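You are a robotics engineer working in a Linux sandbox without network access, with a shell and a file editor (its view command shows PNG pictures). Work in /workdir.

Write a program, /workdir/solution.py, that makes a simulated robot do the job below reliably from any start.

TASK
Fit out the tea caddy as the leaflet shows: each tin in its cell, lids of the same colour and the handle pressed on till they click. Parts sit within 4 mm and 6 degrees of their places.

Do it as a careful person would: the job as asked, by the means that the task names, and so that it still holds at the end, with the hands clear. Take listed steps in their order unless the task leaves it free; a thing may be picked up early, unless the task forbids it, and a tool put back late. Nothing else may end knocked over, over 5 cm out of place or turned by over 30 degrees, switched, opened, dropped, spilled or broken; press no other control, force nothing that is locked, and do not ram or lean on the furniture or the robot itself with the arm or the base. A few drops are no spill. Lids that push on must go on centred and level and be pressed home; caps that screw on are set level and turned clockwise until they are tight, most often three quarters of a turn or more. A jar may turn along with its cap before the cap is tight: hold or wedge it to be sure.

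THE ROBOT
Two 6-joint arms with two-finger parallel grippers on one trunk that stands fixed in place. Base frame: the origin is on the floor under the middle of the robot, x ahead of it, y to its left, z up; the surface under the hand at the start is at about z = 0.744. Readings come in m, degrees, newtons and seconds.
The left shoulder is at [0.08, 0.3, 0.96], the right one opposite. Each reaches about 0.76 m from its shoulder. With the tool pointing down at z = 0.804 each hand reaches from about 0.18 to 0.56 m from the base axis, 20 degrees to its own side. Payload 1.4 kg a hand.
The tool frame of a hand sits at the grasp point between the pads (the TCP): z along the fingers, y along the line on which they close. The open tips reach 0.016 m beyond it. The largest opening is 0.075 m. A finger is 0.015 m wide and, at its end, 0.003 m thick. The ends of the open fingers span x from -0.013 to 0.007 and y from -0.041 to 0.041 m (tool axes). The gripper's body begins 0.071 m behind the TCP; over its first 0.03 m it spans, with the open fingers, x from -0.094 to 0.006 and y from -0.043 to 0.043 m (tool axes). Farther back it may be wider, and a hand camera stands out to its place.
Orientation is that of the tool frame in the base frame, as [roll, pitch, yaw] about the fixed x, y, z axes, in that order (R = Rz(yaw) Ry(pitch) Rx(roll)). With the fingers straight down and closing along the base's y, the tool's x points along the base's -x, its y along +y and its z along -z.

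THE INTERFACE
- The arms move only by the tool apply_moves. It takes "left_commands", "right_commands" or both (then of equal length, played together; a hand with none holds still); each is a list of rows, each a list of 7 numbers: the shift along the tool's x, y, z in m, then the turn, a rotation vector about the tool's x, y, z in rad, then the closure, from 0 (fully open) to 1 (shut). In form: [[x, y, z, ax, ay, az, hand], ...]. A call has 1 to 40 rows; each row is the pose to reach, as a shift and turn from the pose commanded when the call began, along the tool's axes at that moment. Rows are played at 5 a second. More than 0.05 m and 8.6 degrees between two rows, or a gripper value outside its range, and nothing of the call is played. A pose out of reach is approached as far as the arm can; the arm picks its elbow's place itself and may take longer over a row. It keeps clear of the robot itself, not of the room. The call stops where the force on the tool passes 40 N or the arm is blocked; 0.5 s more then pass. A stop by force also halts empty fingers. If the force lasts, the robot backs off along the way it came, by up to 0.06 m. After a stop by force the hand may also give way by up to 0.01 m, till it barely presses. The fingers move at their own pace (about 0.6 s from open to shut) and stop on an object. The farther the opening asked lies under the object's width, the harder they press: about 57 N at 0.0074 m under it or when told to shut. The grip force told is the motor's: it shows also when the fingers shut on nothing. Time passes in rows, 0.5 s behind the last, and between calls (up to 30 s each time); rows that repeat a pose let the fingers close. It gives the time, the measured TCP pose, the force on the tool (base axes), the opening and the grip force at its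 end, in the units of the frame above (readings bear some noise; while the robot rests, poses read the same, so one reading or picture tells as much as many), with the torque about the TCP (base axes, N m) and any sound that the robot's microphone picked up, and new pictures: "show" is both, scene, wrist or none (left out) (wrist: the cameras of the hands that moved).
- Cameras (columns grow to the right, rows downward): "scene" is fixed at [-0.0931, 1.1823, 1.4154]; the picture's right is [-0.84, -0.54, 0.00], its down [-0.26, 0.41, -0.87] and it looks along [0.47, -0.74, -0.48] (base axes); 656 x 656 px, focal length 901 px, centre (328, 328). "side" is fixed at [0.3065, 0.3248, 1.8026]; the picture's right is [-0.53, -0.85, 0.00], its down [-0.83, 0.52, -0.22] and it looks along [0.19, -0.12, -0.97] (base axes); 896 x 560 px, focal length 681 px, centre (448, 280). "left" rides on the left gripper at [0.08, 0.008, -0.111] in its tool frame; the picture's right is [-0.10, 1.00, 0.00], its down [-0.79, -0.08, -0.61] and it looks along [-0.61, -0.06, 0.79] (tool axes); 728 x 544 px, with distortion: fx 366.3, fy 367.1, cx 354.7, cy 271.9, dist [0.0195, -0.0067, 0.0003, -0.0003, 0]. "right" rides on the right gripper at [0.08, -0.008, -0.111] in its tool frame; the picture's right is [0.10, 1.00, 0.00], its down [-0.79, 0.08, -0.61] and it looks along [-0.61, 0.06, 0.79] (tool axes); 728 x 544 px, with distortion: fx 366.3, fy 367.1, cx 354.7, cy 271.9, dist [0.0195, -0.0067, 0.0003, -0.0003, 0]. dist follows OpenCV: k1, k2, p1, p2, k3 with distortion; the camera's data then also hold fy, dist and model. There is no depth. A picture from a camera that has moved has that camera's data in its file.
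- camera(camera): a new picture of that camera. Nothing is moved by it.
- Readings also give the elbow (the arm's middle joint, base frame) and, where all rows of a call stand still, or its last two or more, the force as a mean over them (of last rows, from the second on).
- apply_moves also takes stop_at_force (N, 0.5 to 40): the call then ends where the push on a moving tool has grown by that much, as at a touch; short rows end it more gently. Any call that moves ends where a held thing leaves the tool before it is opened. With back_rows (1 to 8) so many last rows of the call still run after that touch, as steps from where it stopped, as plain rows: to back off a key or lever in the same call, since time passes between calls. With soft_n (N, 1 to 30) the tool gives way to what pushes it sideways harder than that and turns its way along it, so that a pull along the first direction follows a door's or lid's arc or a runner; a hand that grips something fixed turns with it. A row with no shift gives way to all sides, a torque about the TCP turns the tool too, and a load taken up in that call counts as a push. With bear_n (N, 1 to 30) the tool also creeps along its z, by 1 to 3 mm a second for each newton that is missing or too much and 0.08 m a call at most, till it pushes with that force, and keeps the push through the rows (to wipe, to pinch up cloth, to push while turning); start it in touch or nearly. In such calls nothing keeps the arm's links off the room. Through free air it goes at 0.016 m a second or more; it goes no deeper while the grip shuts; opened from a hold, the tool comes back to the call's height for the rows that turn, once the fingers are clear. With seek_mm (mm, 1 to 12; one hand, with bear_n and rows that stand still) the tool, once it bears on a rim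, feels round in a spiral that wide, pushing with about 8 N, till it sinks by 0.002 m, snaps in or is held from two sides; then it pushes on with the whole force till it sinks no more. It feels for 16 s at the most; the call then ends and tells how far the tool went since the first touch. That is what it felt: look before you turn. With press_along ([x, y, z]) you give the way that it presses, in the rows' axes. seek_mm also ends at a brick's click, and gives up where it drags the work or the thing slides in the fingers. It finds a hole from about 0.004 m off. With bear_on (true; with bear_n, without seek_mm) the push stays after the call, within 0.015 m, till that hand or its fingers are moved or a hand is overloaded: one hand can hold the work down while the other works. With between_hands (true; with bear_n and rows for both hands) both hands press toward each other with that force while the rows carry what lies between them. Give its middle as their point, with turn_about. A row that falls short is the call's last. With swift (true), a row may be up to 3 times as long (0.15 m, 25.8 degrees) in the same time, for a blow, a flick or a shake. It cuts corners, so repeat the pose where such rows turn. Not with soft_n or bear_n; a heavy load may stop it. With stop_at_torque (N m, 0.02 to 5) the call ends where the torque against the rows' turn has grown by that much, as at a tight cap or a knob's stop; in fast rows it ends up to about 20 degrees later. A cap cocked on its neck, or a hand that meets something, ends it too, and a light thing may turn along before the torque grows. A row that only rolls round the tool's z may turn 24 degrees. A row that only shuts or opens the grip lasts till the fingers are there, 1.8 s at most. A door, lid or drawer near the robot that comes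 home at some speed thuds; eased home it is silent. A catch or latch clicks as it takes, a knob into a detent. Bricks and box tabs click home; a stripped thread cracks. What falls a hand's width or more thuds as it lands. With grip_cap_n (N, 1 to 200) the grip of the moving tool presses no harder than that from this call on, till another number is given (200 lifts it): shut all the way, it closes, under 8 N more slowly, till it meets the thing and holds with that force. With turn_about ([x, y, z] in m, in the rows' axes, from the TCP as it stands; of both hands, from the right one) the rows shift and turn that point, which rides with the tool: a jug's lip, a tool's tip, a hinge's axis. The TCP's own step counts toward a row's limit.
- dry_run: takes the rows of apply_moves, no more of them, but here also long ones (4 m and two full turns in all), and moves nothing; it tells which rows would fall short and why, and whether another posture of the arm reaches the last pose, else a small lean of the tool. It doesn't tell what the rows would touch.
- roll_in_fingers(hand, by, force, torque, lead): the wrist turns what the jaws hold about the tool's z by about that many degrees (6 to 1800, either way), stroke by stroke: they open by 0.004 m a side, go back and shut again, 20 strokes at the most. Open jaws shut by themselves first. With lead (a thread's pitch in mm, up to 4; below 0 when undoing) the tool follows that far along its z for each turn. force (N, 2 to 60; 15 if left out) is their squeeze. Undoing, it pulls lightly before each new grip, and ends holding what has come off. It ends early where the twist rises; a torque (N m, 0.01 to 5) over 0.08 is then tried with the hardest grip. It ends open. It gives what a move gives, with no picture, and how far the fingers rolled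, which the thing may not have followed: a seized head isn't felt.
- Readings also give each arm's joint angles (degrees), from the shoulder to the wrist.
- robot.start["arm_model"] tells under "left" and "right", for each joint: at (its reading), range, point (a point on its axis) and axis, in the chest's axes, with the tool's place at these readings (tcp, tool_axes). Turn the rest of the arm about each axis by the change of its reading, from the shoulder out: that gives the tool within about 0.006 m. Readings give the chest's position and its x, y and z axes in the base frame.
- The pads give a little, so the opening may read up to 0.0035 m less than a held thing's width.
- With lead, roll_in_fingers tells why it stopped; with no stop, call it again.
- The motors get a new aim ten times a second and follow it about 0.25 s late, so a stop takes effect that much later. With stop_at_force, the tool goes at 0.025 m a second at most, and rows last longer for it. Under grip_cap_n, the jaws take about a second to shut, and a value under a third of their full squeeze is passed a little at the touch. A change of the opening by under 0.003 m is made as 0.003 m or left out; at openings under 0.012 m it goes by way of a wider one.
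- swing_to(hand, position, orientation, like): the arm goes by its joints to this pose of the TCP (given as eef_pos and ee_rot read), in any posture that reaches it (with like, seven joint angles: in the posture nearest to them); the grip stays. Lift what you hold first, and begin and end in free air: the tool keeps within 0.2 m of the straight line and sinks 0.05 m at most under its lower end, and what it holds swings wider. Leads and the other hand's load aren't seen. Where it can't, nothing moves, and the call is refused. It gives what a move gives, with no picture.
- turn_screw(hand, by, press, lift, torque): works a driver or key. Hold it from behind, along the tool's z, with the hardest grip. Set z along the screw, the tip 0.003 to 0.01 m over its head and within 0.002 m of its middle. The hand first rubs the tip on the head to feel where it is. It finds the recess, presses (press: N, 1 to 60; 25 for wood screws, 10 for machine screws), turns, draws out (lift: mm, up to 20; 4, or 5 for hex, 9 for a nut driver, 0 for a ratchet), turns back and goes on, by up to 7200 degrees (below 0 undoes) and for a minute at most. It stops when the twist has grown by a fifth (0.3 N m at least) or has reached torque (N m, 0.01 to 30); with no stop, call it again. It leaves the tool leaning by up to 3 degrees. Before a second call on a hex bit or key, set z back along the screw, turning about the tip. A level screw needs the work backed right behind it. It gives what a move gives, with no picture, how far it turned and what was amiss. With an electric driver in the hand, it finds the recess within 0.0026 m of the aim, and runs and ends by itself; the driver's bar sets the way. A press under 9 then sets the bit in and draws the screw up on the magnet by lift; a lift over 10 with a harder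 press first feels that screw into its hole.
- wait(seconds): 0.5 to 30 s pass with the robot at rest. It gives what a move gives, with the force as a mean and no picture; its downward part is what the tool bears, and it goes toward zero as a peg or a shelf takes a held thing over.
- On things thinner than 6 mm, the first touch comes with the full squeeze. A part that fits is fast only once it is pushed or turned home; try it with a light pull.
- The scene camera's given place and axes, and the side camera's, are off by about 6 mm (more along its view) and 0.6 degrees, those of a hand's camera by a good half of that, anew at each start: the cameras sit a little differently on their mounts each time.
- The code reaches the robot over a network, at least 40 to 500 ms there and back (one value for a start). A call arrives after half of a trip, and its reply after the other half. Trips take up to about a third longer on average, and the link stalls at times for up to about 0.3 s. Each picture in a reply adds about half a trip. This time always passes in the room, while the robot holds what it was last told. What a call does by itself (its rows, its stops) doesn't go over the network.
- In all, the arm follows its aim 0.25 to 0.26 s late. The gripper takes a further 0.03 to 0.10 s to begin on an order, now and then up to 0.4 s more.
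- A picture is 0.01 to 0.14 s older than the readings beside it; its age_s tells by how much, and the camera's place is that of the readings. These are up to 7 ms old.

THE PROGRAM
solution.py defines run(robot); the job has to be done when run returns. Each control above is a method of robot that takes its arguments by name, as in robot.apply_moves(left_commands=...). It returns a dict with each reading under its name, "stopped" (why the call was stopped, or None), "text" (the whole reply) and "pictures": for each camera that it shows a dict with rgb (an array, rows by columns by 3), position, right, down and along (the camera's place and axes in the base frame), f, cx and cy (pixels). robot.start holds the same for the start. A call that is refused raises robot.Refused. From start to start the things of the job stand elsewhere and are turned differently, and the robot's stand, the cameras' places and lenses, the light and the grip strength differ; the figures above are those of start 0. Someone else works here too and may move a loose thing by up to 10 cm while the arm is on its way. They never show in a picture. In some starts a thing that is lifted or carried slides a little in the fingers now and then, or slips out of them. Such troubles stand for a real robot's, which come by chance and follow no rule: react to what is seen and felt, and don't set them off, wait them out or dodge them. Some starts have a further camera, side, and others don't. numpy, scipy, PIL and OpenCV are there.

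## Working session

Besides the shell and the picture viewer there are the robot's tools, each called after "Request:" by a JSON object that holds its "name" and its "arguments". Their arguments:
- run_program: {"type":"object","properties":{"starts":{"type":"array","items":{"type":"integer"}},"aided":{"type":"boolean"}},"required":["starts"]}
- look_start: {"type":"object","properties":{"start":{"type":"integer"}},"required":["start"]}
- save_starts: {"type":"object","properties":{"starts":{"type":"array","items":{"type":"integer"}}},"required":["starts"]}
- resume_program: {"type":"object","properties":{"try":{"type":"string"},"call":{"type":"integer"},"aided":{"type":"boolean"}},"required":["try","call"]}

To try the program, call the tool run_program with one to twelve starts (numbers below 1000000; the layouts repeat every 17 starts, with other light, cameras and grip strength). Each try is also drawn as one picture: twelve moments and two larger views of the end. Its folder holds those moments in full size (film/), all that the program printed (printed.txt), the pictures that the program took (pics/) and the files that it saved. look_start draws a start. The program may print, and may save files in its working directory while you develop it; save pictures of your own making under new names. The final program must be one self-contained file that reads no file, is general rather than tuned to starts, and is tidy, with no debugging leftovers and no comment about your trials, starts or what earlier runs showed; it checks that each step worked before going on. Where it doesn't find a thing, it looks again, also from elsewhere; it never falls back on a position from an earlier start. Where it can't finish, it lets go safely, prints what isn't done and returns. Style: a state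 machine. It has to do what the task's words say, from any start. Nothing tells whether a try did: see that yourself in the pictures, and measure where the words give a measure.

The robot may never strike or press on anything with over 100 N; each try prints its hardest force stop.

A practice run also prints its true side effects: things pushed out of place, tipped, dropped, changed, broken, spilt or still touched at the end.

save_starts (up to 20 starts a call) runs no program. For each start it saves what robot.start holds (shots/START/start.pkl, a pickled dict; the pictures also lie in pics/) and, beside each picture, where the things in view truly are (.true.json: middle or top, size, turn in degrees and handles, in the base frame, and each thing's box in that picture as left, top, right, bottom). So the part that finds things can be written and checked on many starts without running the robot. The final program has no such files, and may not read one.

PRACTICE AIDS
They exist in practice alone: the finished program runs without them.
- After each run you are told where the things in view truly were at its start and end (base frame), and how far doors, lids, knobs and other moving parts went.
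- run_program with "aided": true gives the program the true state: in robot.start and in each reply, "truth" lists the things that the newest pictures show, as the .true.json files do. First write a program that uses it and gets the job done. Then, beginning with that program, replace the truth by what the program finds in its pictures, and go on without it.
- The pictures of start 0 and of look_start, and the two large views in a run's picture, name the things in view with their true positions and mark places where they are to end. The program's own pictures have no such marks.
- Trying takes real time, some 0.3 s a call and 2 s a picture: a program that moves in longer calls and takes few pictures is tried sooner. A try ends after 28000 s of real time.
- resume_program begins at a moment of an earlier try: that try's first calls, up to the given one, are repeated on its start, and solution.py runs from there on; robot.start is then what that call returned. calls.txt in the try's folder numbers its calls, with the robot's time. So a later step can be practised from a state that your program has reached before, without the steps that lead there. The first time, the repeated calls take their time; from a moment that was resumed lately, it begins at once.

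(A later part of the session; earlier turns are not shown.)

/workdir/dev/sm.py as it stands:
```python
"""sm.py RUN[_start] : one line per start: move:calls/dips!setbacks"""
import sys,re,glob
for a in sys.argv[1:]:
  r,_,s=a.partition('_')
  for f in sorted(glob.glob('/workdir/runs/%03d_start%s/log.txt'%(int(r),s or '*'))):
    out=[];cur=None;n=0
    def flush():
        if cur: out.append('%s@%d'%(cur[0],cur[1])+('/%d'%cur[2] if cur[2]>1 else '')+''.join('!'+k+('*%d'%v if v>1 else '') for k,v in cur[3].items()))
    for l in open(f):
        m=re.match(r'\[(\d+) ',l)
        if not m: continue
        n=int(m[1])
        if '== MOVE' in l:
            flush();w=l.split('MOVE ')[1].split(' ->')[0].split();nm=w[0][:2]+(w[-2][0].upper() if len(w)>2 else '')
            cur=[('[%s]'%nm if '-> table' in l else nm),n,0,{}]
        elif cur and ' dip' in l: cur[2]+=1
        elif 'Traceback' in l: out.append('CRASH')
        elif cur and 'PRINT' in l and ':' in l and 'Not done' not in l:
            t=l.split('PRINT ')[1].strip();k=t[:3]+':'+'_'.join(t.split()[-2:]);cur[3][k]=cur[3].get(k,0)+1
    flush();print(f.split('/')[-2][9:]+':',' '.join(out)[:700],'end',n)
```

Request:
{"name": "run_program", "arguments": {"starts": [112,113,114,115,116,117,118,119,121,122,97,99], "aided": true}}

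```text
start 112: the program ran to its end; ended at 1548 s after 581 calls; force stops 0; side effects: none; picture: runs/031_start112/film.png
truly, at the start (base frame, m): tea caddy middle [0.528, 0.063, 0.753], turned -105.0 degrees; long divider middle [0.509, -0.202, 0.755], turned -101.0 degrees; short divider middle [0.43, -0.186, 0.755], turned -101.0 degrees; short divider middle [0.47, -0.194, 0.755], turned -101.0 degrees; green tea tin middle [0.431, 0.468, 0.767], turned 131.0 degrees; red tea tin middle [0.692, 0.175, 0.767], turned 7.0 degrees; yellow tea tin middle [0.483, 0.326, 0.767], turned 153.0 degrees; blue tea tin middle [0.655, 0.018, 0.767], turned 108.0 degrees; orange tea tin middle [0.62, 0.415, 0.767], turned 3.0 degrees; purple tea tin middle [0.41, 0.147, 0.767], turned 46.0 degrees; green tin lid middle [0.378, -0.039, 0.738], turned 5.0 degrees; red tin lid middle [0.307, 0.146, 0.738], turned 164.0 degrees; yellow tin lid middle [0.379, -0.348, 0.738], turned -146.0 degrees; blue tin lid middle [0.731, -0.193, 0.738], turned -36.0 degrees; orange tin lid middle [0.276, -0.165, 0.738], turned -81.0 degrees; purple tin lid middle [0.393, 0.328, 0.738], turned -61.0 degrees
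truly, at the end (base frame, m): tea caddy middle [0.511, 0.059, 0.753], turned -104.0 degrees; long divider middle [0.511, 0.059, 0.756], turned -105.0 degrees; short divider middle [0.518, 0.087, 0.756], turned -15.0 degrees; short divider middle [0.504, 0.031, 0.756], turned 165.0 degrees; green tea tin middle [0.553, 0.111, 0.773], turned 77.0 degrees; red tea tin middle [0.538, 0.053, 0.773], turned 69.0 degrees; yellow tea tin middle [0.523, -0.006, 0.773], turned 75.0 degrees; blue tea tin middle [0.495, 0.121, 0.773], turned 94.0 degrees; orange tea tin middle [0.481, 0.068, 0.773], turned -80.0 degrees; purple tea tin middle [0.467, 0.011, 0.773], turned 8.0 degrees; green tin lid middle [0.553, 0.111, 0.806], turned 21.0 degrees; red tin lid middle [0.538, 0.053, 0.806], turned 72.0 degrees; yellow tin lid middle [0.523, -0.006, 0.806], turned -22.0 degrees; blue tin lid middle [0.495, 0.121, 0.806], turned -23.0 degrees; orange tin lid middle [0.481, 0.068, 0.806], turned 34.0 degrees; purple tin lid middle [0.467, 0.011, 0.806], turned 155.0 degrees
The caddy is fitted out. | moves 19 setbacks 0

start 113: the program ran to its end; ended at 1168 s after 503 calls; force stops 0; side effects: none; picture: runs/031_start113/film.png
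truly, at the start (base frame, m): tea caddy middle [0.54, 0.212, 0.763], turned -101.0 degrees; long divider middle [0.559, -0.073, 0.765], turned -93.0 degrees; short divider middle [0.479, -0.069, 0.765], turned -93.0 degrees; short divider middle [0.519, -0.071, 0.765], turned -93.0 degrees; green tea tin middle [0.605, 0.385, 0.777], turned -143.0 degrees; red tea tin middle [0.494, 0.48, 0.777], turned 117.0 degrees; yellow tea tin middle [0.424, 0.272, 0.777], turned 103.0 degrees; blue tea tin middle [0.381, 0.163, 0.777], turned -118.0 degrees; orange tea tin middle [0.734, 0.48, 0.777], turned 65.0 degrees; purple tea tin middle [0.588, 0.498, 0.777], turned -59.0 degrees; green tin lid middle [0.41, 0.034, 0.748], turned 137.0 degrees; red tin lid middle [0.404, 0.383, 0.748], turned -28.0 degrees; yellow tin lid middle [0.669, 0.248, 0.748], turned -106.0 degrees; blue tin lid middle [0.365, -0.06, 0.748], turned -132.0 degrees; orange tin lid middle [0.33, -0.244, 0.748], turned -172.0 degrees; purple tin lid middle [0.306, 0.07, 0.748], turned -170.0 degrees
truly, at the end (base frame, m): tea caddy middle [0.495, 0.173, 0.763], turned -113.0 degrees; long divider middle [0.495, 0.173, 0.766], turned 67.0 degrees; short divider middle [0.507, 0.2, 0.766], turned -23.0 degrees; short divider middle [0.484, 0.145, 0.766], turned -23.0 degrees; green tea tin middle [0.543, 0.216, 0.783], turned -157.0 degrees; red tea tin middle [0.52, 0.162, 0.783], turned 75.0 degrees; yellow tea tin middle [0.498, 0.108, 0.783], turned -178.0 degrees; blue tea tin middle [0.489, 0.239, 0.783], turned -121.0 degrees; orange tea tin middle [0.466, 0.183, 0.783], turned 61.0 degrees; purple tea tin middle [0.447, 0.128, 0.783], turned -62.0 degrees; green tin lid middle [0.543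, 0.216, 0.817], turned 84.0 degrees; red tin lid middle [0.52, 0.162, 0.817], turned -121.0 degrees; yellow tin lid middle [0.498, 0.108, 0.817], turned -169.0 degrees; blue tin lid middle [0.489, 0.239, 0.817], turned -145.0 degrees; orange tin lid middle [0.466, 0.183, 0.817], turned -95.0 degrees; purple tin lid middle [0.447, 0.128, 0.817], turned 177.0 degrees
The caddy is fitted out. | moves 21 setbacks 0

start 114: the program ran to its end; ended at 1293 s after 564 calls; force stops 0; side effects: none; picture: runs/031_start114/film.png
truly, at the start (base frame, m): tea caddy middle [0.536, 0.145, 0.765], turned -81.0 degrees; long divider middle [0.663, -0.119, 0.767], turned -65.0 degrees; short divider middle [0.59, -0.153, 0.767], turned -65.0 degrees; short divider middle [0.627, -0.136, 0.767], turned -65.0 degrees; green tea tin middle [0.435, 0.392, 0.778], turned -107.0 degrees; red tea tin middle [0.522, 0.357, 0.778], turned 16.0 degrees; yellow tea tin middle [0.451, 0.311, 0.778], turned 161.0 degrees; blue tea tin middle [0.692, 0.19, 0.778], turned -87.0 degrees; orange tea tin middle [0.352, 0.333, 0.778], turned 62.0 degrees; purple tea tin middle [0.626, 0.325, 0.778], turned 166.0 degrees; green tin lid middle [0.418, 0.054, 0.75], turned 116.0 degrees; red tin lid middle [0.327, 0.232, 0.75], turned -133.0 degrees; yellow tin lid middle [0.386, 0.146, 0.75], turned -61.0 degrees; blue tin lid middle [0.442, -0.215, 0.75], turned -12.0 degrees; orange tin lid middle [0.484, -0.068, 0.75], turned -163.0 degrees; purple tin lid middle [0.386, -0.09, 0.75], turned 180.0 degrees
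truly, at the end (base frame, m): tea caddy middle [0.53, 0.145, 0.765], turned -81.0 degrees; long divider middle [0.529, 0.145, 0.768], turned -81.0 degrees; short divider middle [0.525, 0.175, 0.768], turned 9.0 degrees; short divider middle [0.534, 0.116, 0.768], turned 9.0 degrees; green tea tin middle [0.547, 0.21, 0.784], turned 50.0 degrees; red tea tin middle [0.556, 0.152, 0.784], turned -48.0 degrees; yellow tea tin middle [0.566, 0.094, 0.784], turned 132.0 degrees; blue tea tin middle [0.489, 0.2, 0.784], turned -88.0 degrees; orange tea tin middle [0.498, 0.142, 0.784], turned 39.0 degrees; purple tea tin middle [0.508, 0.084, 0.784], turned 146.0 degrees; green tin lid middle [0.547, 0.21, 0.818], turned 125.0 degrees; red tin lid middle [0.556, 0.152, 0.818], turned 126.0 degrees; yellow tin lid middle [0.566, 0.094, 0.818], turned -62.0 degrees; blue tin lid middle [0.489, 0.2, 0.818], turned -124.0 degrees; orange tin lid middle [0.498, 0.142, 0.818], turned 65.0 degrees; purple tin lid middle [0.508, 0.084, 0.818], turned -161.0 degrees
The caddy is fitted out. | moves 23 setbacks 0

start 115: the program ran to its end; ended at 1366 s after 598 calls; force stops 0; side effects: none; picture: runs/031_start115/film.png
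truly, at the start (base frame, m): tea caddy middle [0.518, 0.064, 0.77], turned -81.0 degrees; long divider middle [0.665, -0.228, 0.772], turned -80.0 degrees; short divider middle [0.586, -0.241, 0.772], turned -80.0 degrees; short divider middle [0.625, -0.235, 0.772], turned -80.0 degrees; green tea tin middle [0.342, 0.371, 0.784], turned 126.0 degrees; red tea tin middle [0.623, 0.452, 0.784], turned 149.0 degrees; yellow tea tin middle [0.555, 0.253, 0.784], turned -113.0 degrees; blue tea tin middle [0.423, 0.265, 0.784], turned -40.0 degrees; orange tea tin middle [0.541, 0.417, 0.784], turned 160.0 degrees; purple tea tin middle [0.673, 0.189, 0.784], turned 11.0 degrees; green tin lid middle [0.369, -0.033, 0.755], turned -88.0 degrees; red tin lid middle [0.379, 0.078, 0.755], turned 144.0 degrees; yellow tin lid middle [0.497, -0.255, 0.755], turned -70.0 degrees; blue tin lid middle [0.396, -0.111, 0.755], turned -172.0 degrees; orange tin lid middle [0.798, -0.206, 0.755], turned 178.0 degrees; purple tin lid middle [0.336, 0.227, 0.755], turned -127.0 degrees
truly, at the end (base frame, m): tea caddy middle [0.471, 0.021, 0.77], turned -92.0 degrees; long divider middle [0.471, 0.021, 0.773], turned 88.0 degrees; short divider middle [0.469, -0.009, 0.773], turned -2.0 degrees; short divider middle [0.472, 0.051, 0.773], turned -2.0 degrees; green tea tin middle [0.5, 0.081, 0.79], turned -164.0 degrees; red tea tin middle [0.498, 0.022, 0.79], turned 67.0 degrees; yellow tea tin middle [0.496, -0.037, 0.79], turned -156.0 degrees; blue tea tin middle [0.442, 0.083, 0.79], turned -22.0 degrees; orange tea tin middle [0.439, 0.02, 0.79], turned -83.0 degrees; purple tea tin middle [0.437, -0.036, 0.79], turned 68.0 degrees; green tin lid middle [0.5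, 0.081, 0.823], turned -151.0 degrees; red tin lid middle [0.498, 0.022, 0.823], turned 102.0 degrees; yellow tin lid middle [0.496, -0.037, 0.823], turned -170.0 degrees; blue tin lid middle [0.442, 0.083, 0.823], turned -103.0 degrees; orange tin lid middle [0.439, 0.02, 0.823], turned -163.0 degrees; purple tin lid middle [0.437, -0.036, 0.823], turned 141.0 degrees
The caddy is fitted out. | moves 27 setbacks 0

start 116: the program ran to its end; ended at 1528 s after 659 calls; force stops 0; side effects: none; picture: runs/031_start116/film.png
truly, at the start (base frame, m): tea caddy middle [0.725, 0.168, 0.756], turned -111.0 degrees; long divider middle [0.564, -0.251, 0.758], turned -123.0 degrees; short divider middle [0.497, -0.208, 0.758], turned -123.0 degrees; short divider middle [0.531, -0.23, 0.758], turned -123.0 degrees; green tea tin middle [0.443, 0.258, 0.77], turned 3.0 degrees; red tea tin middle [0.588, 0.374, 0.77], turned 49.0 degrees; yellow tea tin middle [0.473, 0.334, 0.77], turned -110.0 degrees; blue tea tin middle [0.598, 0.205, 0.77], turned 143.0 degrees; orange tea tin middle [0.736, 0.361, 0.77], turned 58.0 degrees; purple tea tin middle [0.527, 0.083, 0.77], turned 169.0 degrees; green tin lid middle [0.378, -0.247, 0.741], turned -159.0 degrees; red tin lid middle [0.434, 0.09, 0.741], turned 77.0 degrees; yellow tin lid middle [0.382, -0.03, 0.741], turned 7.0 degrees; blue tin lid middle [0.544, -0.047, 0.741], turned -38.0 degrees; orange tin lid middle [0.718, -0.256, 0.741], turned -121.0 degrees; purple tin lid middle [0.399, -0.157, 0.741], turned -134.0 degrees
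truly, at the end (base frame, m): tea caddy middle [0.511, 0.025, 0.756], turned -99.0 degrees; long divider middle [0.51, 0.025, 0.759], turned -99.0 degrees; short divider middle [0.506, -0.004, 0.759], turned 171.0 degrees; short divider middle [0.515, 0.054, 0.759], turned 171.0 degrees; green tea tin middle [0.547, 0.08, 0.776], turned 145.0 degrees; red tea tin middle [0.538, 0.023, 0.776], turned -18.0 degrees; yellow tea tin middle [0.529, -0.036, 0.776], turned -179.0 degrees; blue tea tin middle [0.489, 0.089, 0.776], turned -133.0 degrees; orange tea tin middle [0.48, 0.028, 0.776], turned 87.0 degrees; purple tea tin middle [0.472, -0.028, 0.776], turned -109.0 degrees; green tin lid middle [0.547, 0.08, 0.809], turned -139.0 degrees; red tin lid middle [0.538, 0.023, 0.809], turned 28.0 degrees; yellow tin lid middle [0.529, -0.036, 0.809], turned 8.0 degrees; blue tin lid middle [0.489, 0.089, 0.809], turned -25.0 degrees; orange tin lid middle [0.48, 0.028, 0.809], turned -79.0 degrees; purple tin lid middle [0.472, -0.028, 0.809], turned 56.0 degrees
The caddy is fitted out. | moves 23 setbacks 0

start 117: the program ran to its end; ended at 1013 s after 451 calls; force stops 0; side effects: none; picture: runs/031_start117/film.png
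truly, at the start (base frame, m): tea caddy middle [0.497, 0.373, 0.762], turned -166.0 degrees; long divider middle [0.56, 0.047, 0.764], turned -82.0 degrees; short divider middle [0.481, 0.035, 0.764], turned -82.0 degrees; short divider middle [0.521, 0.041, 0.764], turned -82.0 degrees; green tea tin middle [0.549, 0.588, 0.775], turned 95.0 degrees; red tea tin middle [0.4, 0.49, 0.775], turned -101.0 degrees; yellow tea tin middle [0.387, 0.573, 0.775], turned 119.0 degrees; blue tea tin middle [0.332, 0.36, 0.775], turned 70.0 degrees; orange tea tin middle [0.224, 0.401, 0.775], turned 72.0 degrees; purple tea tin middle [0.283, 0.537, 0.775], turned 71.0 degrees; green tin lid middle [0.429, 0.22, 0.747], turned -84.0 degrees; red tin lid middle [0.207, 0.497, 0.747], turned -156.0 degrees; yellow tin lid middle [0.408, -0.087, 0.747], turned 102.0 degrees; blue tin lid middle [0.655, 0.142, 0.747], turned 21.0 degrees; orange tin lid middle [0.326, -0.012, 0.747], turned 89.0 degrees; purple tin lid middle [0.351, 0.112, 0.747], turned 144.0 degrees
truly, at the end (base frame, m): tea caddy middle [0.493, 0.373, 0.762], turned -166.0 degrees; long divider middle [0.493, 0.373, 0.765], turned 14.0 degrees; short divider middle [0.521, 0.38, 0.765], turned -76.0 degrees; short divider middle [0.464, 0.366, 0.765], turned -76.0 degrees; green tea tin middle [0.555, 0.357, 0.781], turned 68.0 degrees; red tea tin middle [0.498, 0.344, 0.781], turned 173.0 degrees; yellow tea tin middle [0.443, 0.331, 0.781], turned -167.0 degrees; blue tea tin middle [0.541, 0.413, 0.781], turned -128.0 degrees; orange tea tin middle [0.484, 0.402, 0.781], turned 142.0 degrees; purple tea tin middle [0.427, 0.387, 0.781], turned 14.0 degrees; green tin lid middle [0.555, 0.357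, 0.815], turned -151.0 degrees; red tin lid middle [0.498, 0.344, 0.815], turned 109.0 degrees; yellow tin lid middle [0.443, 0.331, 0.815], turned 35.0 degrees; blue tin lid middle [0.541, 0.413, 0.815], turned 74.0 degrees; orange tin lid middle [0.484, 0.402, 0.815], turned -99.0 degrees; purple tin lid middle [0.427, 0.387, 0.815], turned -133.0 degrees
The caddy is fitted out. | moves 20 setbacks 2

start 118: the program ran to its end; ended at 1132 s after 506 calls; force stops 0; side effects: none; picture: runs/031_start118/film.png
truly, at the start (base frame, m): tea caddy middle [0.529, 0.007, 0.76], turned 89.0 degrees; long divider middle [0.507, -0.235, 0.762], turned -100.0 degrees; short divider middle [0.429, -0.221, 0.762], turned -100.0 degrees; short divider middle [0.468, -0.228, 0.762], turned -100.0 degrees; green tea tin middle [0.632, 0.293, 0.774], turned -26.0 degrees; red tea tin middle [0.442, 0.346, 0.774], turned 94.0 degrees; yellow tea tin middle [0.459, 0.265, 0.774], turned -13.0 degrees; blue tea tin middle [0.758, 0.318, 0.774], turned -97.0 degrees; orange tea tin middle [0.659, 0.008, 0.774], turned -160.0 degrees; purple tea tin middle [0.718, 0.12, 0.774], turned -73.0 degrees; green tin lid middle [0.367, -0.124, 0.745], turned 75.0 degrees; red tin lid middle [0.466, 0.177, 0.745], turned 157.0 degrees; yellow tin lid middle [0.665, -0.11, 0.745], turned 134.0 degrees; blue tin lid middle [0.317, -0.224, 0.745], turned 169.0 degrees; orange tin lid middle [0.389, -0.385, 0.745], turned -58.0 degrees; purple tin lid middle [0.409, 0.094, 0.745], turned 13.0 degrees
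truly, at the end (base frame, m): tea caddy middle [0.519, 0.005, 0.76], turned 90.0 degrees; long divider middle [0.519, 0.005, 0.763], turned -90.0 degrees; short divider middle [0.519, -0.024, 0.763], turned 180.0 degrees; short divider middle [0.519, 0.035, 0.763], turned 180.0 degrees; green tea tin middle [0.488, -0.052, 0.78], turned -86.0 degrees; red tea tin middle [0.488, 0.007, 0.78], turned 35.0 degrees; yellow tea tin middle [0.488, 0.063, 0.78], turned -18.0 degrees; blue tea tin middle [0.546, -0.052, 0.78], turned -88.0 degrees; orange tea tin middle [0.546, 0.007, 0.78], turned 170.0 degrees; purple tea tin middle [0.546, 0.066, 0.78], turned -63.0 degrees; green tin lid middle [0.488, -0.052, 0.813], turned 175.0 degrees; red tin lid middle [0.488, 0.007, 0.813], turned 127.0 degrees; yellow tin lid middle [0.488, 0.063, 0.813], turned 114.0 degrees; blue tin lid middle [0.546, -0.052, 0.813], turned 117.0 degrees; orange tin lid middle [0.546, 0.007, 0.813], turned 51.0 degrees; purple tin lid middle [0.546, 0.066, 0.813], turned 22.0 degrees
The caddy is fitted out. | moves 17 setbacks 0

start 119: the program ran to its end; ended at 1244 s after 504 calls; force stops 0; side effects: none; picture: runs/031_start119/film.png
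truly, at the start (base frame, m): tea caddy middle [0.527, 0.186, 0.762], turned -84.0 degrees; long divider middle [0.655, -0.04, 0.764], turned -87.0 degrees; short divider middle [0.575, -0.044, 0.764], turned -87.0 degrees; short divider middle [0.615, -0.042, 0.764], turned -87.0 degrees; green tea tin middle [0.339, 0.387, 0.776], turned -168.0 degrees; red tea tin middle [0.451, 0.381, 0.776], turned 99.0 degrees; yellow tea tin middle [0.641, 0.268, 0.776], turned -166.0 degrees; blue tea tin middle [0.653, 0.123, 0.776], turned 71.0 degrees; orange tea tin middle [0.385, 0.247, 0.776], turned 168.0 degrees; purple tea tin middle [0.548, 0.367, 0.776], turned 20.0 degrees; green tin lid middle [0.42, -0.048, 0.747], turned 166.0 degrees; red tin lid middle [0.346, 0.524, 0.747], turned -77.0 degrees; yellow tin lid middle [0.392, 0.08, 0.747], turned 52.0 degrees; blue tin lid middle [0.473, -0.18, 0.747], turned 81.0 degrees; orange tin lid middle [0.362, -0.2, 0.747], turned 71.0 degrees; purple tin lid middle [0.378, 0.165, 0.747], turned 25.0 degrees
truly, at the end (base frame, m): tea caddy middle [0.518, 0.186, 0.762], turned -85.0 degrees; long divider middle [0.518, 0.186, 0.765], turned -85.0 degrees; short divider middle [0.52, 0.157, 0.765], turned 5.0 degrees; short divider middle [0.515, 0.216, 0.765], turned 5.0 degrees; green tea tin middle [0.539, 0.248, 0.782], turned -93.0 degrees; red tea tin middle [0.545, 0.189, 0.782], turned -104.0 degrees; yellow tea tin middle [0.55, 0.132, 0.782], turned 170.0 degrees; blue tea tin middle [0.483, 0.24, 0.782], turned 145.0 degrees; orange tea tin middle [0.486, 0.185, 0.782], turned -134.0 degrees; purple tea tin middle [0.492, 0.127, 0.782], turned -15.0 degrees; green tin lid middle [0.539, 0.248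, 0.815], turned 1.0 degrees; red tin lid middle [0.545, 0.189, 0.815], turned -131.0 degrees; yellow tin lid middle [0.55, 0.132, 0.815], turned 46.0 degrees; blue tin lid middle [0.483, 0.24, 0.815], turned 96.0 degrees; orange tin lid middle [0.486, 0.185, 0.815], turned 97.0 degrees; purple tin lid middle [0.492, 0.127, 0.815], turned -39.0 degrees
The caddy is fitted out. | moves 21 setbacks 0

start 121: the program ran to its end; ended at 1388 s after 583 calls; force stops 0; side effects: none; picture: runs/031_start121/film.png
truly, at the start (base frame, m): tea caddy middle [0.539, 0.169, 0.764], turned 22.0 degrees; long divider middle [0.694, -0.048, 0.766], turned -68.0 degrees; short divider middle [0.62, -0.078, 0.766], turned -68.0 degrees; short divider middle [0.657, -0.063, 0.766], turned -68.0 degrees; green tea tin middle [0.443, 0.524, 0.778], turned -81.0 degrees; red tea tin middle [0.579, 0.465, 0.778], turned 118.0 degrees; yellow tea tin middle [0.384, 0.372, 0.778], turned 83.0 degrees; blue tea tin middle [0.349, 0.47, 0.778], turned 109.0 degrees; orange tea tin middle [0.427, 0.288, 0.778], turned 161.0 degrees; purple tea tin middle [0.522, 0.586, 0.778], turned -33.0 degrees; green tin lid middle [0.387, 0.075, 0.749], turned 1.0 degrees; red tin lid middle [0.293, 0.386, 0.749], turned 15.0 degrees; yellow tin lid middle [0.514, 0.022, 0.749], turned -79.0 degrees; blue tin lid middle [0.448, -0.225, 0.749], turned -179.0 degrees; orange tin lid middle [0.524, -0.109, 0.749], turned -4.0 degrees; purple tin lid middle [0.547, 0.343, 0.749], turned 20.0 degrees
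truly, at the end (base frame, m): tea caddy middle [0.528, 0.172, 0.764], turned 23.0 degrees; long divider middle [0.528, 0.172, 0.767], turned 23.0 degrees; short divider middle [0.5, 0.16, 0.767], turned -67.0 degrees; short divider middle [0.554, 0.184, 0.767], turned -67.0 degrees; green tea tin middle [0.46, 0.177, 0.784], turned 19.0 degrees; red tea tin middle [0.513, 0.2, 0.784], turned 85.0 degrees; yellow tea tin middle [0.568, 0.223, 0.784], turned 27.0 degrees; blue tea tin middle [0.483, 0.123, 0.784], turned -58.0 degrees; orange tea tin middle [0.536, 0.146, 0.784], turned -45.0 degrees; purple tea tin middle [0.593, 0.168, 0.784], turned -90.0 degrees; green tin lid middle [0.46, 0.177, 0.817], turned 23.0 degrees; red tin lid middle [0.513, 0.2, 0.817], turned 57.0 degrees; yellow tin lid middle [0.568, 0.223, 0.817], turned -126.0 degrees; blue tin lid middle [0.483, 0.123, 0.817], turned -16.0 degrees; orange tin lid middle [0.536, 0.146, 0.817], turned 38.0 degrees; purple tin lid middle [0.593, 0.168, 0.817], turned 3.0 degrees
The caddy is fitted out. | moves 24 setbacks 1

start 122: the program ran to its end; ended at 1529 s after 582 calls; force stops 0; side effects: none; picture: runs/031_start122/film.png
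truly, at the start (base frame, m): tea caddy middle [0.598, 0.064, 0.762], turned 6.0 degrees; long divider middle [0.567, -0.155, 0.764], turned -67.0 degrees; short divider middle [0.493, -0.186, 0.764], turned -67.0 degrees; short divider middle [0.53, -0.171, 0.764], turned -67.0 degrees; green tea tin middle [0.48, 0.32, 0.776], turned -39.0 degrees; red tea tin middle [0.647, 0.189, 0.776], turned -82.0 degrees; yellow tea tin middle [0.391, 0.313, 0.776], turned 159.0 degrees; blue tea tin middle [0.499, 0.197, 0.776], turned 4.0 degrees; orange tea tin middle [0.658, 0.423, 0.776], turned 90.0 degrees; purple tea tin middle [0.562, 0.354, 0.776], turned 120.0 degrees; green tin lid middle [0.377, -0.117, 0.747], turned 79.0 degrees; red tin lid middle [0.443, 0.417, 0.747], turned -6.0 degrees; yellow tin lid middle [0.39, -0.217, 0.747], turned -23.0 degrees; blue tin lid middle [0.51, -0.362, 0.747], turned -70.0 degrees; orange tin lid middle [0.406, -0.313, 0.747], turned 77.0 degrees; purple tin lid middle [0.408, 0.088, 0.747], turned -73.0 degrees
truly, at the end (base frame, m): tea caddy middle [0.411, 0.005, 0.762], turned 19.0 degrees; long divider middle [0.41, 0.005, 0.765], turned 19.0 degrees; short divider middle [0.382, -0.005, 0.765], turned 109.0 degrees; short divider middle [0.438, 0.015, 0.765], turned 109.0 degrees; green tea tin middle [0.344, 0.014, 0.782], turned 110.0 degrees; red tea tin middle [0.398, 0.034, 0.782], turned -51.0 degrees; yellow tea tin middle [0.454, 0.052, 0.782], turned -153.0 degrees; blue tea tin middle [0.363, -0.042, 0.782], turned 174.0 degrees; orange tea tin middle [0.418, -0.024, 0.782], turned 39.0 degrees; purple tea tin middle [0.474, -0.003, 0.782], turned 69.0 degrees; green tin lid middle [0.344, 0.014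, 0.815], turned 157.0 degrees; red tin lid middle [0.398, 0.034, 0.815], turned 103.0 degrees; yellow tin lid middle [0.454, 0.052, 0.815], turned 36.0 degrees; blue tin lid middle [0.363, -0.042, 0.815], turned -161.0 degrees; orange tin lid middle [0.418, -0.024, 0.815], turned 76.0 degrees; purple tin lid middle [0.474, -0.003, 0.815], turned 128.0 degrees
The caddy is fitted out. | moves 20 setbacks 0

start 97: the program ran to its end; ended at 1486 s after 604 calls; force stops 0; side effects: none; picture: runs/031_start97/film.png
truly, at the start (base frame, m): tea caddy middle [0.536, 0.145, 0.767], turned -81.0 degrees; long divider middle [0.663, -0.119, 0.769], turned -65.0 degrees; short divider middle [0.59, -0.153, 0.769], turned -65.0 degrees; short divider middle [0.627, -0.136, 0.769], turned -65.0 degrees; green tea tin middle [0.435, 0.392, 0.78], turned -107.0 degrees; red tea tin middle [0.522, 0.357, 0.78], turned 16.0 degrees; yellow tea tin middle [0.451, 0.311, 0.78], turned 161.0 degrees; blue tea tin middle [0.692, 0.19, 0.78], turned -87.0 degrees; orange tea tin middle [0.352, 0.333, 0.78], turned 62.0 degrees; purple tea tin middle [0.626, 0.325, 0.78], turned 166.0 degrees; green tin lid middle [0.418, 0.054, 0.752], turned 116.0 degrees; red tin lid middle [0.327, 0.232, 0.752], turned -133.0 degrees; yellow tin lid middle [0.386, 0.146, 0.752], turned -61.0 degrees; blue tin lid middle [0.442, -0.215, 0.752], turned -12.0 degrees; orange tin lid middle [0.484, -0.068, 0.752], turned -163.0 degrees; purple tin lid middle [0.386, -0.09, 0.752], turned 180.0 degrees
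truly, at the end (base frame, m): tea caddy middle [0.527, 0.147, 0.767], turned -80.0 degrees; long divider middle [0.527, 0.147, 0.77], turned -80.0 degrees; short divider middle [0.522, 0.177, 0.77], turned 10.0 degrees; short divider middle [0.531, 0.119, 0.77], turned 10.0 degrees; green tea tin middle [0.545, 0.21, 0.786], turned -131.0 degrees; red tea tin middle [0.553, 0.153, 0.786], turned -41.0 degrees; yellow tea tin middle [0.563, 0.096, 0.786], turned 131.0 degrees; blue tea tin middle [0.486, 0.201, 0.786], turned -98.0 degrees; orange tea tin middle [0.496, 0.145, 0.786], turned 42.0 degrees; purple tea tin middle [0.505, 0.086, 0.786], turned 146.0 degrees; green tin lid middle [0.545, 0.21, 0.82], turned 76.0 degrees; red tin lid middle [0.553, 0.153, 0.82], turned 126.0 degrees; yellow tin lid middle [0.563, 0.096, 0.82], turned -69.0 degrees; blue tin lid middle [0.486, 0.201, 0.82], turned 127.0 degrees; orange tin lid middle [0.496, 0.145, 0.82], turned -123.0 degrees; purple tin lid middle [0.505, 0.086, 0.82], turned -161.0 degrees
The caddy is fitted out. | moves 24 setbacks 1

start 99: the program ran to its end; ended at 1716 s after 645 calls; force stops 0; side effects: caddy tin blue on the floor; picture: runs/031_start99/film.png
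truly, at the start (base frame, m): tea caddy middle [0.725, 0.168, 0.753], turned -111.0 degrees; long divider middle [0.564, -0.251, 0.755], turned -123.0 degrees; short divider middle [0.497, -0.208, 0.755], turned -123.0 degrees; short divider middle [0.531, -0.23, 0.755], turned -123.0 degrees; green tea tin middle [0.443, 0.258, 0.766], turned 3.0 degrees; red tea tin middle [0.588, 0.374, 0.766], turned 49.0 degrees; yellow tea tin middle [0.473, 0.334, 0.766], turned -110.0 degrees; blue tea tin middle [0.598, 0.205, 0.766], turned 143.0 degrees; orange tea tin middle [0.736, 0.361, 0.766], turned 58.0 degrees; purple tea tin middle [0.527, 0.083, 0.766], turned 169.0 degrees; green tin lid middle [0.378, -0.247, 0.738], turned -159.0 degrees; red tin lid middle [0.434, 0.09, 0.738], turned 77.0 degrees; yellow tin lid middle [0.382, -0.03, 0.738], turned 7.0 degrees; blue tin lid middle [0.544, -0.047, 0.738], turned -38.0 degrees; orange tin lid middle [0.718, -0.256, 0.738], turned -121.0 degrees; purple tin lid middle [0.399, -0.157, 0.738], turned -134.0 degrees
truly, at the end (base frame, m): tea caddy middle [0.51, 0.029, 0.753], turned -97.0 degrees; long divider middle [0.509, 0.029, 0.756], turned -97.0 degrees; short divider middle [0.505, 0.0, 0.756], turned 173.0 degrees; short divider middle [0.513, 0.059, 0.756], turned 173.0 degrees; green tea tin middle [0.544, 0.086, 0.772], turned -5.0 degrees; red tea tin middle [0.537, 0.028, 0.772], turned -18.0 degrees; yellow tea tin middle [0.529, -0.033, 0.772], turned -179.0 degrees; blue tea tin middle [-0.2, -0.366, 0.016], turned -11.0 degrees; orange tea tin middle [0.48, 0.034, 0.772], turned 50.0 degrees; purple tea tin middle [0.471, -0.028, 0.772], turned 102.0 degrees; green tin lid middle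 [0.544, 0.086, 0.806], turned -128.0 degrees; red tin lid middle [0.537, 0.028, 0.806], turned 27.0 degrees; yellow tin lid middle [0.529, -0.033, 0.806], turned 10.0 degrees; blue tin lid middle [0.359, -0.097, 0.738], turned -48.0 degrees; orange tin lid middle [0.718, -0.256, 0.738], turned -121.0 degrees; purple tin lid middle [0.471, -0.028, 0.806], turned 48.0 degrees
Not done: blue tin, blue lid, orange lid, handle | moves 39 setbacks 21
```

```bash
cd /workdir; pgrep -af jit.py; grep FAIL /tmp/jit.txt | head -40; wc -l /tmp/jit.txt; python dev/sm.py 31 | cut -c1-200 | head -80
```

```text
v22 36 23s [yL r1 d88] [rack r15 d50].............. FAIL-rL. [rack r15 d50]
v14 51 60s FAIL-lD FAIL-fSD FAIL-sSD gT:l68(7) rT:l62(7) yT:l62(6)... bL:l49(7). [gL~ r58 d109] [handle r25 d506] [oL~ r58 d76] [oL~ r58 d10] [oL r29 d372] oL:l49(8) FAIL-gL FAIL-rL FAIL-yL [handle r15 d36] FAIL-h
v1 55 24s [caddy l0 d28]..... FAIL-gT..........
v29 75 25s .............. FAIL-rL.
v1 82 25s [caddy l0 d45]..... FAIL-gT..........
v12 101 33s [oL r1 d165] [rack r30 d60] [gL r1 d235] [yL l1 d167] [caddy l10 d156] [rack r15 d40]............... FAIL-h [rack r30 d100]
v29 102 16s .............. FAIL-rL.
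102 /tmp/jit.txt
112: loD@8/4 fiD@126 seD@175 grT@211 reT@238 reT@241 yeT@269 blT@296 orT@330 puT@359 grL@385 reL@406 yeL@432 blL@462 orL@485 puL@512 ha@535 end 581
113: [ca]@8 [ra]@26 loD@41 fiD@78 seD@108 grT@142 reT@168 yeT@194 blT@220 orT@247 puT@273 grL@301 reL@326 yeL@346 blL@374 blL@380 orL@401 puL@423 ha@445/2 end 503
114: [blL]@8 [orL]@29 [ra]@45 [ra]@63 loD@75 fiD@110 seD@141 yeT@173 reT@201 reT@204 grT@233 puT@262 orT@285 blT@310 yeL@337 reL@359 grL@382 puL@407 orL@430 blL@451 ha@477/3 [ra]@542 end 564
115: [ca]@8 [yeL]@25 [yeL]@32 [ra]@48 loD@66 fiD@102/2 seD@142 grT@176 reT@202 yeT@226 blT@251 orT@274 puT@302 grL@326 reL@350 yeL@371 blL@394 puL@418 [orL]@440 [orL]@454 [orL]@471 [orL]@488 [ha]@501 
116: [blL]@8 [blT]@26 [puT]@45 [grT]@63 [ca]@83 loD@109 fiD@139/3 seD@231 grT@269 reT@296 yeT@321 blT@347 orT@373 puT@401 grL@432 reL@457 yeL@489 blL@520 puL@549 [ha]@574 orL@592 ha@617 end 659
117: loD@8 fiD@43 seD@72 grT@104 reT@134 yeT@158 blT@181 orT@206 puT@237 grL@265 blL@288!REA:free_path blL@290!REA:free_path [blL]@292 blL@306 reL@327 orL@349 yeL@375 puL@396 ha@421 end 451
118: loD@8 fiD@49 seD@82 yeT@120 reT@152 grT@180 puT@210 orT@238 blT@264 puL@292 orL@317/3 blL@356/2 yeL@384 grL@407 reL@428 ha@453/3 end 506
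119: [blL]@8 [ra]@25 [ra]@41 loD@54 fiD@89 seD@118 yeT@148 reT@174 grT@200 puT@226 orT@249 blT@275 yeL@304 reL@325 grL@347 puL@372 orL@393 blL@416 ha@441 [ra]@484 end 504
121: [yeL]@8 [blL]@26 [orL]@43 [ra]@59 loD@82 fiD@124 seD@164 yeT@197 reT@225 reT@228 grT@252!LIF:measured_one grT@265 puT@290 orT@320 blT@350 puL@375 yeL@396 orL@421 reL@444 blL@469 grL@491 ha@515 [r
122: [puL]@8 [ca]@25 [ra]@48 loD@62 fiD@95/2 seD@164 yeT@215 reT@244 grT@272 puT@297 orT@324 blT@354 puL@379 yeL@405/2 orL@435 reL@456 blL@479 grL@506 ha@533/2 end 582
97: [blL]@8 [orL]@24 [ra]@41 [ra]@58 loD@72 fiD@121 seD@159 yeT@210 reT@235 grT@264!GRI:green_tin grT@275 grT@281 puT@310 orT@338 blT@367 yeL@393 reL@413 grL@434 puL@457 orL@478 blL@504 ha@531/2 [ra]@
99: [blL]@8 [blT]@27 [puT]@99 [grT]@123 [ca]@139 loD@166 fiD@196 seD@227 grT@266 reT@293 yeT@325 orT@348 puT@374 grL@403 reL@425 yeL@445 puL@468 [blT]@496!REA:it_was [blT]@503!REA:it_was [blT]@510!REA
```

```bash
cd /workdir; wc src/*.py; cat dev/lg.sh; cat dev/mk.sh; cat dev/tail.py
```

```text
   203   1110   7960 src/a_geometry.py
   199   1352  10299 src/b_shapes.py
   112    701   5728 src/c_picture.py
   280   1645  14576 src/d_world.py
   226   1560  13345 src/e_lookout.py
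   217   1263  11053 src/f_arms.py
   162   1110   9205 src/g_planner.py
   417   2643  23338 src/h_strategy.py
   470   2066  21665 src/j_job.py
  2286  13450 117169 total
#!/bin/bash
# lg.sh run from to : compact log between call numbers
awk -v a=$2 -v b=$3 '{n=substr($1,2)+0; if (n>=a && n<=b) print}' /workdir/runs/$1/log.txt | sed -E 's/^\[([0-9]+) [0-9]+\]/\1/; s/ +/ /g; s/\[ /[/g; s/ \]/]/g; s/-0\.([] ])/0\1/g; s/\.([] ])/\1/g; s/([[ -])0\./\1./g' | cut -c1-${4:-170}
#!/bin/bash
cd /workdir; cat src/[a-y]_*.py "$@" > solution.py; python -m py_compile solution.py && wc -l solution.py


# ================================================================ dev only
import pickle as _pk, time as _tm, traceback as _tb, sys as _sys, builtins as _bi
np.set_printoptions(precision=1, suppress=True, linewidth=200)
_LOG = []; _N = [0]; _TXT = []; _J = []; _T = [0]
def say(*a):
    _TXT.append('[%d %.0f] ' % (_N[0], _T[0]) + ' '.join(('%.2f' % x) if isinstance(x, float) else str(x) for x in a))
def print(*a):
    say('PRINT', *a)
    if 'Not done' in a[0] or 'fitted out' in a[0]: _bi.print(a[0][:60], '| moves', _J[0].moves, 'setbacks', _J[0].setbacks)
class _Spy:
    def __init__(s, r): s._r = r; s.start = r.start; s.Refused = r.Refused; s._rec('start', {}, r.start)
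    def _rec(s, f, kw, rep):
        rep = dict(rep); rep['pictures'] = {c: {k: v for k, v in d.items() if k != 'rgb'} for c, d in (rep.get('pictures') or {}).items()}
        _T[0] = rep.get('time_s', _T[0])
        _LOG.append(dict(n=_N[0], f=f, kw=kw, r=rep, by=_sys._getframe(4).f_code.co_name if f != 'start' else ''))
    def __getattr__(s, f):
        def call(*a, **kw):
            _snap()
            if _N[0] > 1000: raise RuntimeError('too many calls')
            _N[0] += 1; rep = getattr(s._r, f)(*a, **kw); s._rec(f, kw, rep)
            snd = [l for l in rep['text'].split('\n') if l and ('out of reach' in l or not l.startswith(('time_s', 'left', 'right', 'chest', 'truth', 'stops so'))) and 'png' not in l and 'icture' not in l]
            if rep.get('stopped') or snd: say('REPLY', rep.get('stopped'), str(snd)[:300])
            if _N[0] % 10 == 0: _dump(_N[0] % 200 == 0)
            return rep
        return call
def _state(w):
    return dict(bodies={n: (b.parent, b.pose) for n, b in w.bodies.items()}, spans=dict(w.spans), values=deepcopy(w.values), cov=w.covariance.astype(np.float64), stance=dict(w.stance), slack=deepcopy(w.slack))
def _snap():
    if _J:
        j = _J[0]; w = j.world
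        _LOG[-1].update(cmd=dict(j.arms.command), poses={n: w.pose(n) for n in [*w.bodies, *HANDS]}, parents={n: b.parent for n, b in w.bodies.items()}, bias=deepcopy(j.arms.bias), fric=deepcopy(j.arms.extra_friction))
def _dump(full=True):
    if full: _pk.dump(_LOG, open('log.pkl', 'wb'))
    open('log.txt', 'w').write('\n'.join(_TXT) + '\n')
def _wrap(cls, name, before=None, after=None):
    f = getattr(cls, name)
    def g(s, *a, **k):
        if before: before(s, *a, **k)
        r = f(s, *a, **k)
        if after: after(s, r, *a, **k)
        return r
    setattr(cls, name, g)
def _short(n): return ''.join(x[:2] if i == 0 else x[0].upper() for i, x in enumerate(n.split()))
def _mis(j):
    m = j.move
    if not m or m.name not in j.world.bodies: return ''
    r = inv(j.seat_pose()) @ j.world.pose(m.name)
    return '%s lean %s' % (j.misfit()[:1 if SHAPES[m.name].rings else 2].ravel(), r[:2, 2] / DEG) if norm(r[:3, 3]) < 70 else ''
def _chosen(j, r):
    m = j.move
    if r is State.REACH:
        g = j.seat_pose() @ m.handling.grips[0, 0]
        say('== MOVE', m.name, m.hand, '->', m.seat.parent, 'cost %.1f tilt %.0f' % (m.cost, np.arccos(-m.grip[2, 2]) / DEG), 'from', j.world.pose(m.name)[:2, 3].round(), 'to', j.seat_pose()[:2, 3].round())
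def _pre(j, pics, *a, **k): _LOG[-1]['world'] = _state(j.world)
_wrap(Job, 'choose', after=_chosen)
_wrap(Job, 'study', _pre, lambda j, r, p, *a, **k: say('  look', ''.join(x.camera[0] for x in p), ' '.join(_short(n) for n in SHAPES if n in r and (not j.move or n in (j.move.name, j.move.seat.parent, 'caddy', 'rack'))), len(r), _mis(j)))
_wrap(Job, 'survey', after=lambda j, r: _pk.dump((j.ground.views, j.ground.votes), open('map.pkl', 'wb')))
for _s in State:
    if _s.value not in ('choose', 'done'): _wrap(Job, _s.value, lambda j, s=_s: say(s.name))
def _err(A, hand, tool):
    _LOG[-1]['goal'] = tool; return A.slopes(hand) @ (A.world.joints_for(hand, tool) - A.joints(hand))
_S = [0]
_wrap(Arms, 'go', after=lambda A, r, hand, tool, *a, **k: say('  go', _err(A, hand, tool), _mis(_J[0])))
_wrap(Arms, 'settle', lambda *a, **k: _S.__setitem__(0, _N[0]), lambda A, r, hand, tool, *a, **k: say('  settle', _N[0] - _S[0], a[0], _err(A, hand, tool)))
_wrap(Arms, 'dip', after=lambda A, r, hand, d: say('  dip', _mis(_J[0])))
_wrap(Arms, 'push', after=lambda A, r, hand, p, *F, **k: say('  push', np.array(F[-1]), 'felt', A.reply[hand + '_contact_force'], _mis(_J[0])))
_wrap(Arms, 'work_fingers', after=lambda A, r, hand, o: say('  fingers', o, A.opening(hand), A.reply.get(hand + '_grasp_force')))
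def main(job): job.run()
def run(robot):
    job = Job(_Spy(robot)); _J.append(job)
    try: main(job)
    except Exception: say(_tb.format_exc()); _bi.print(_tb.format_exc()[-300:])
    finally: _snap(); _dump()
```

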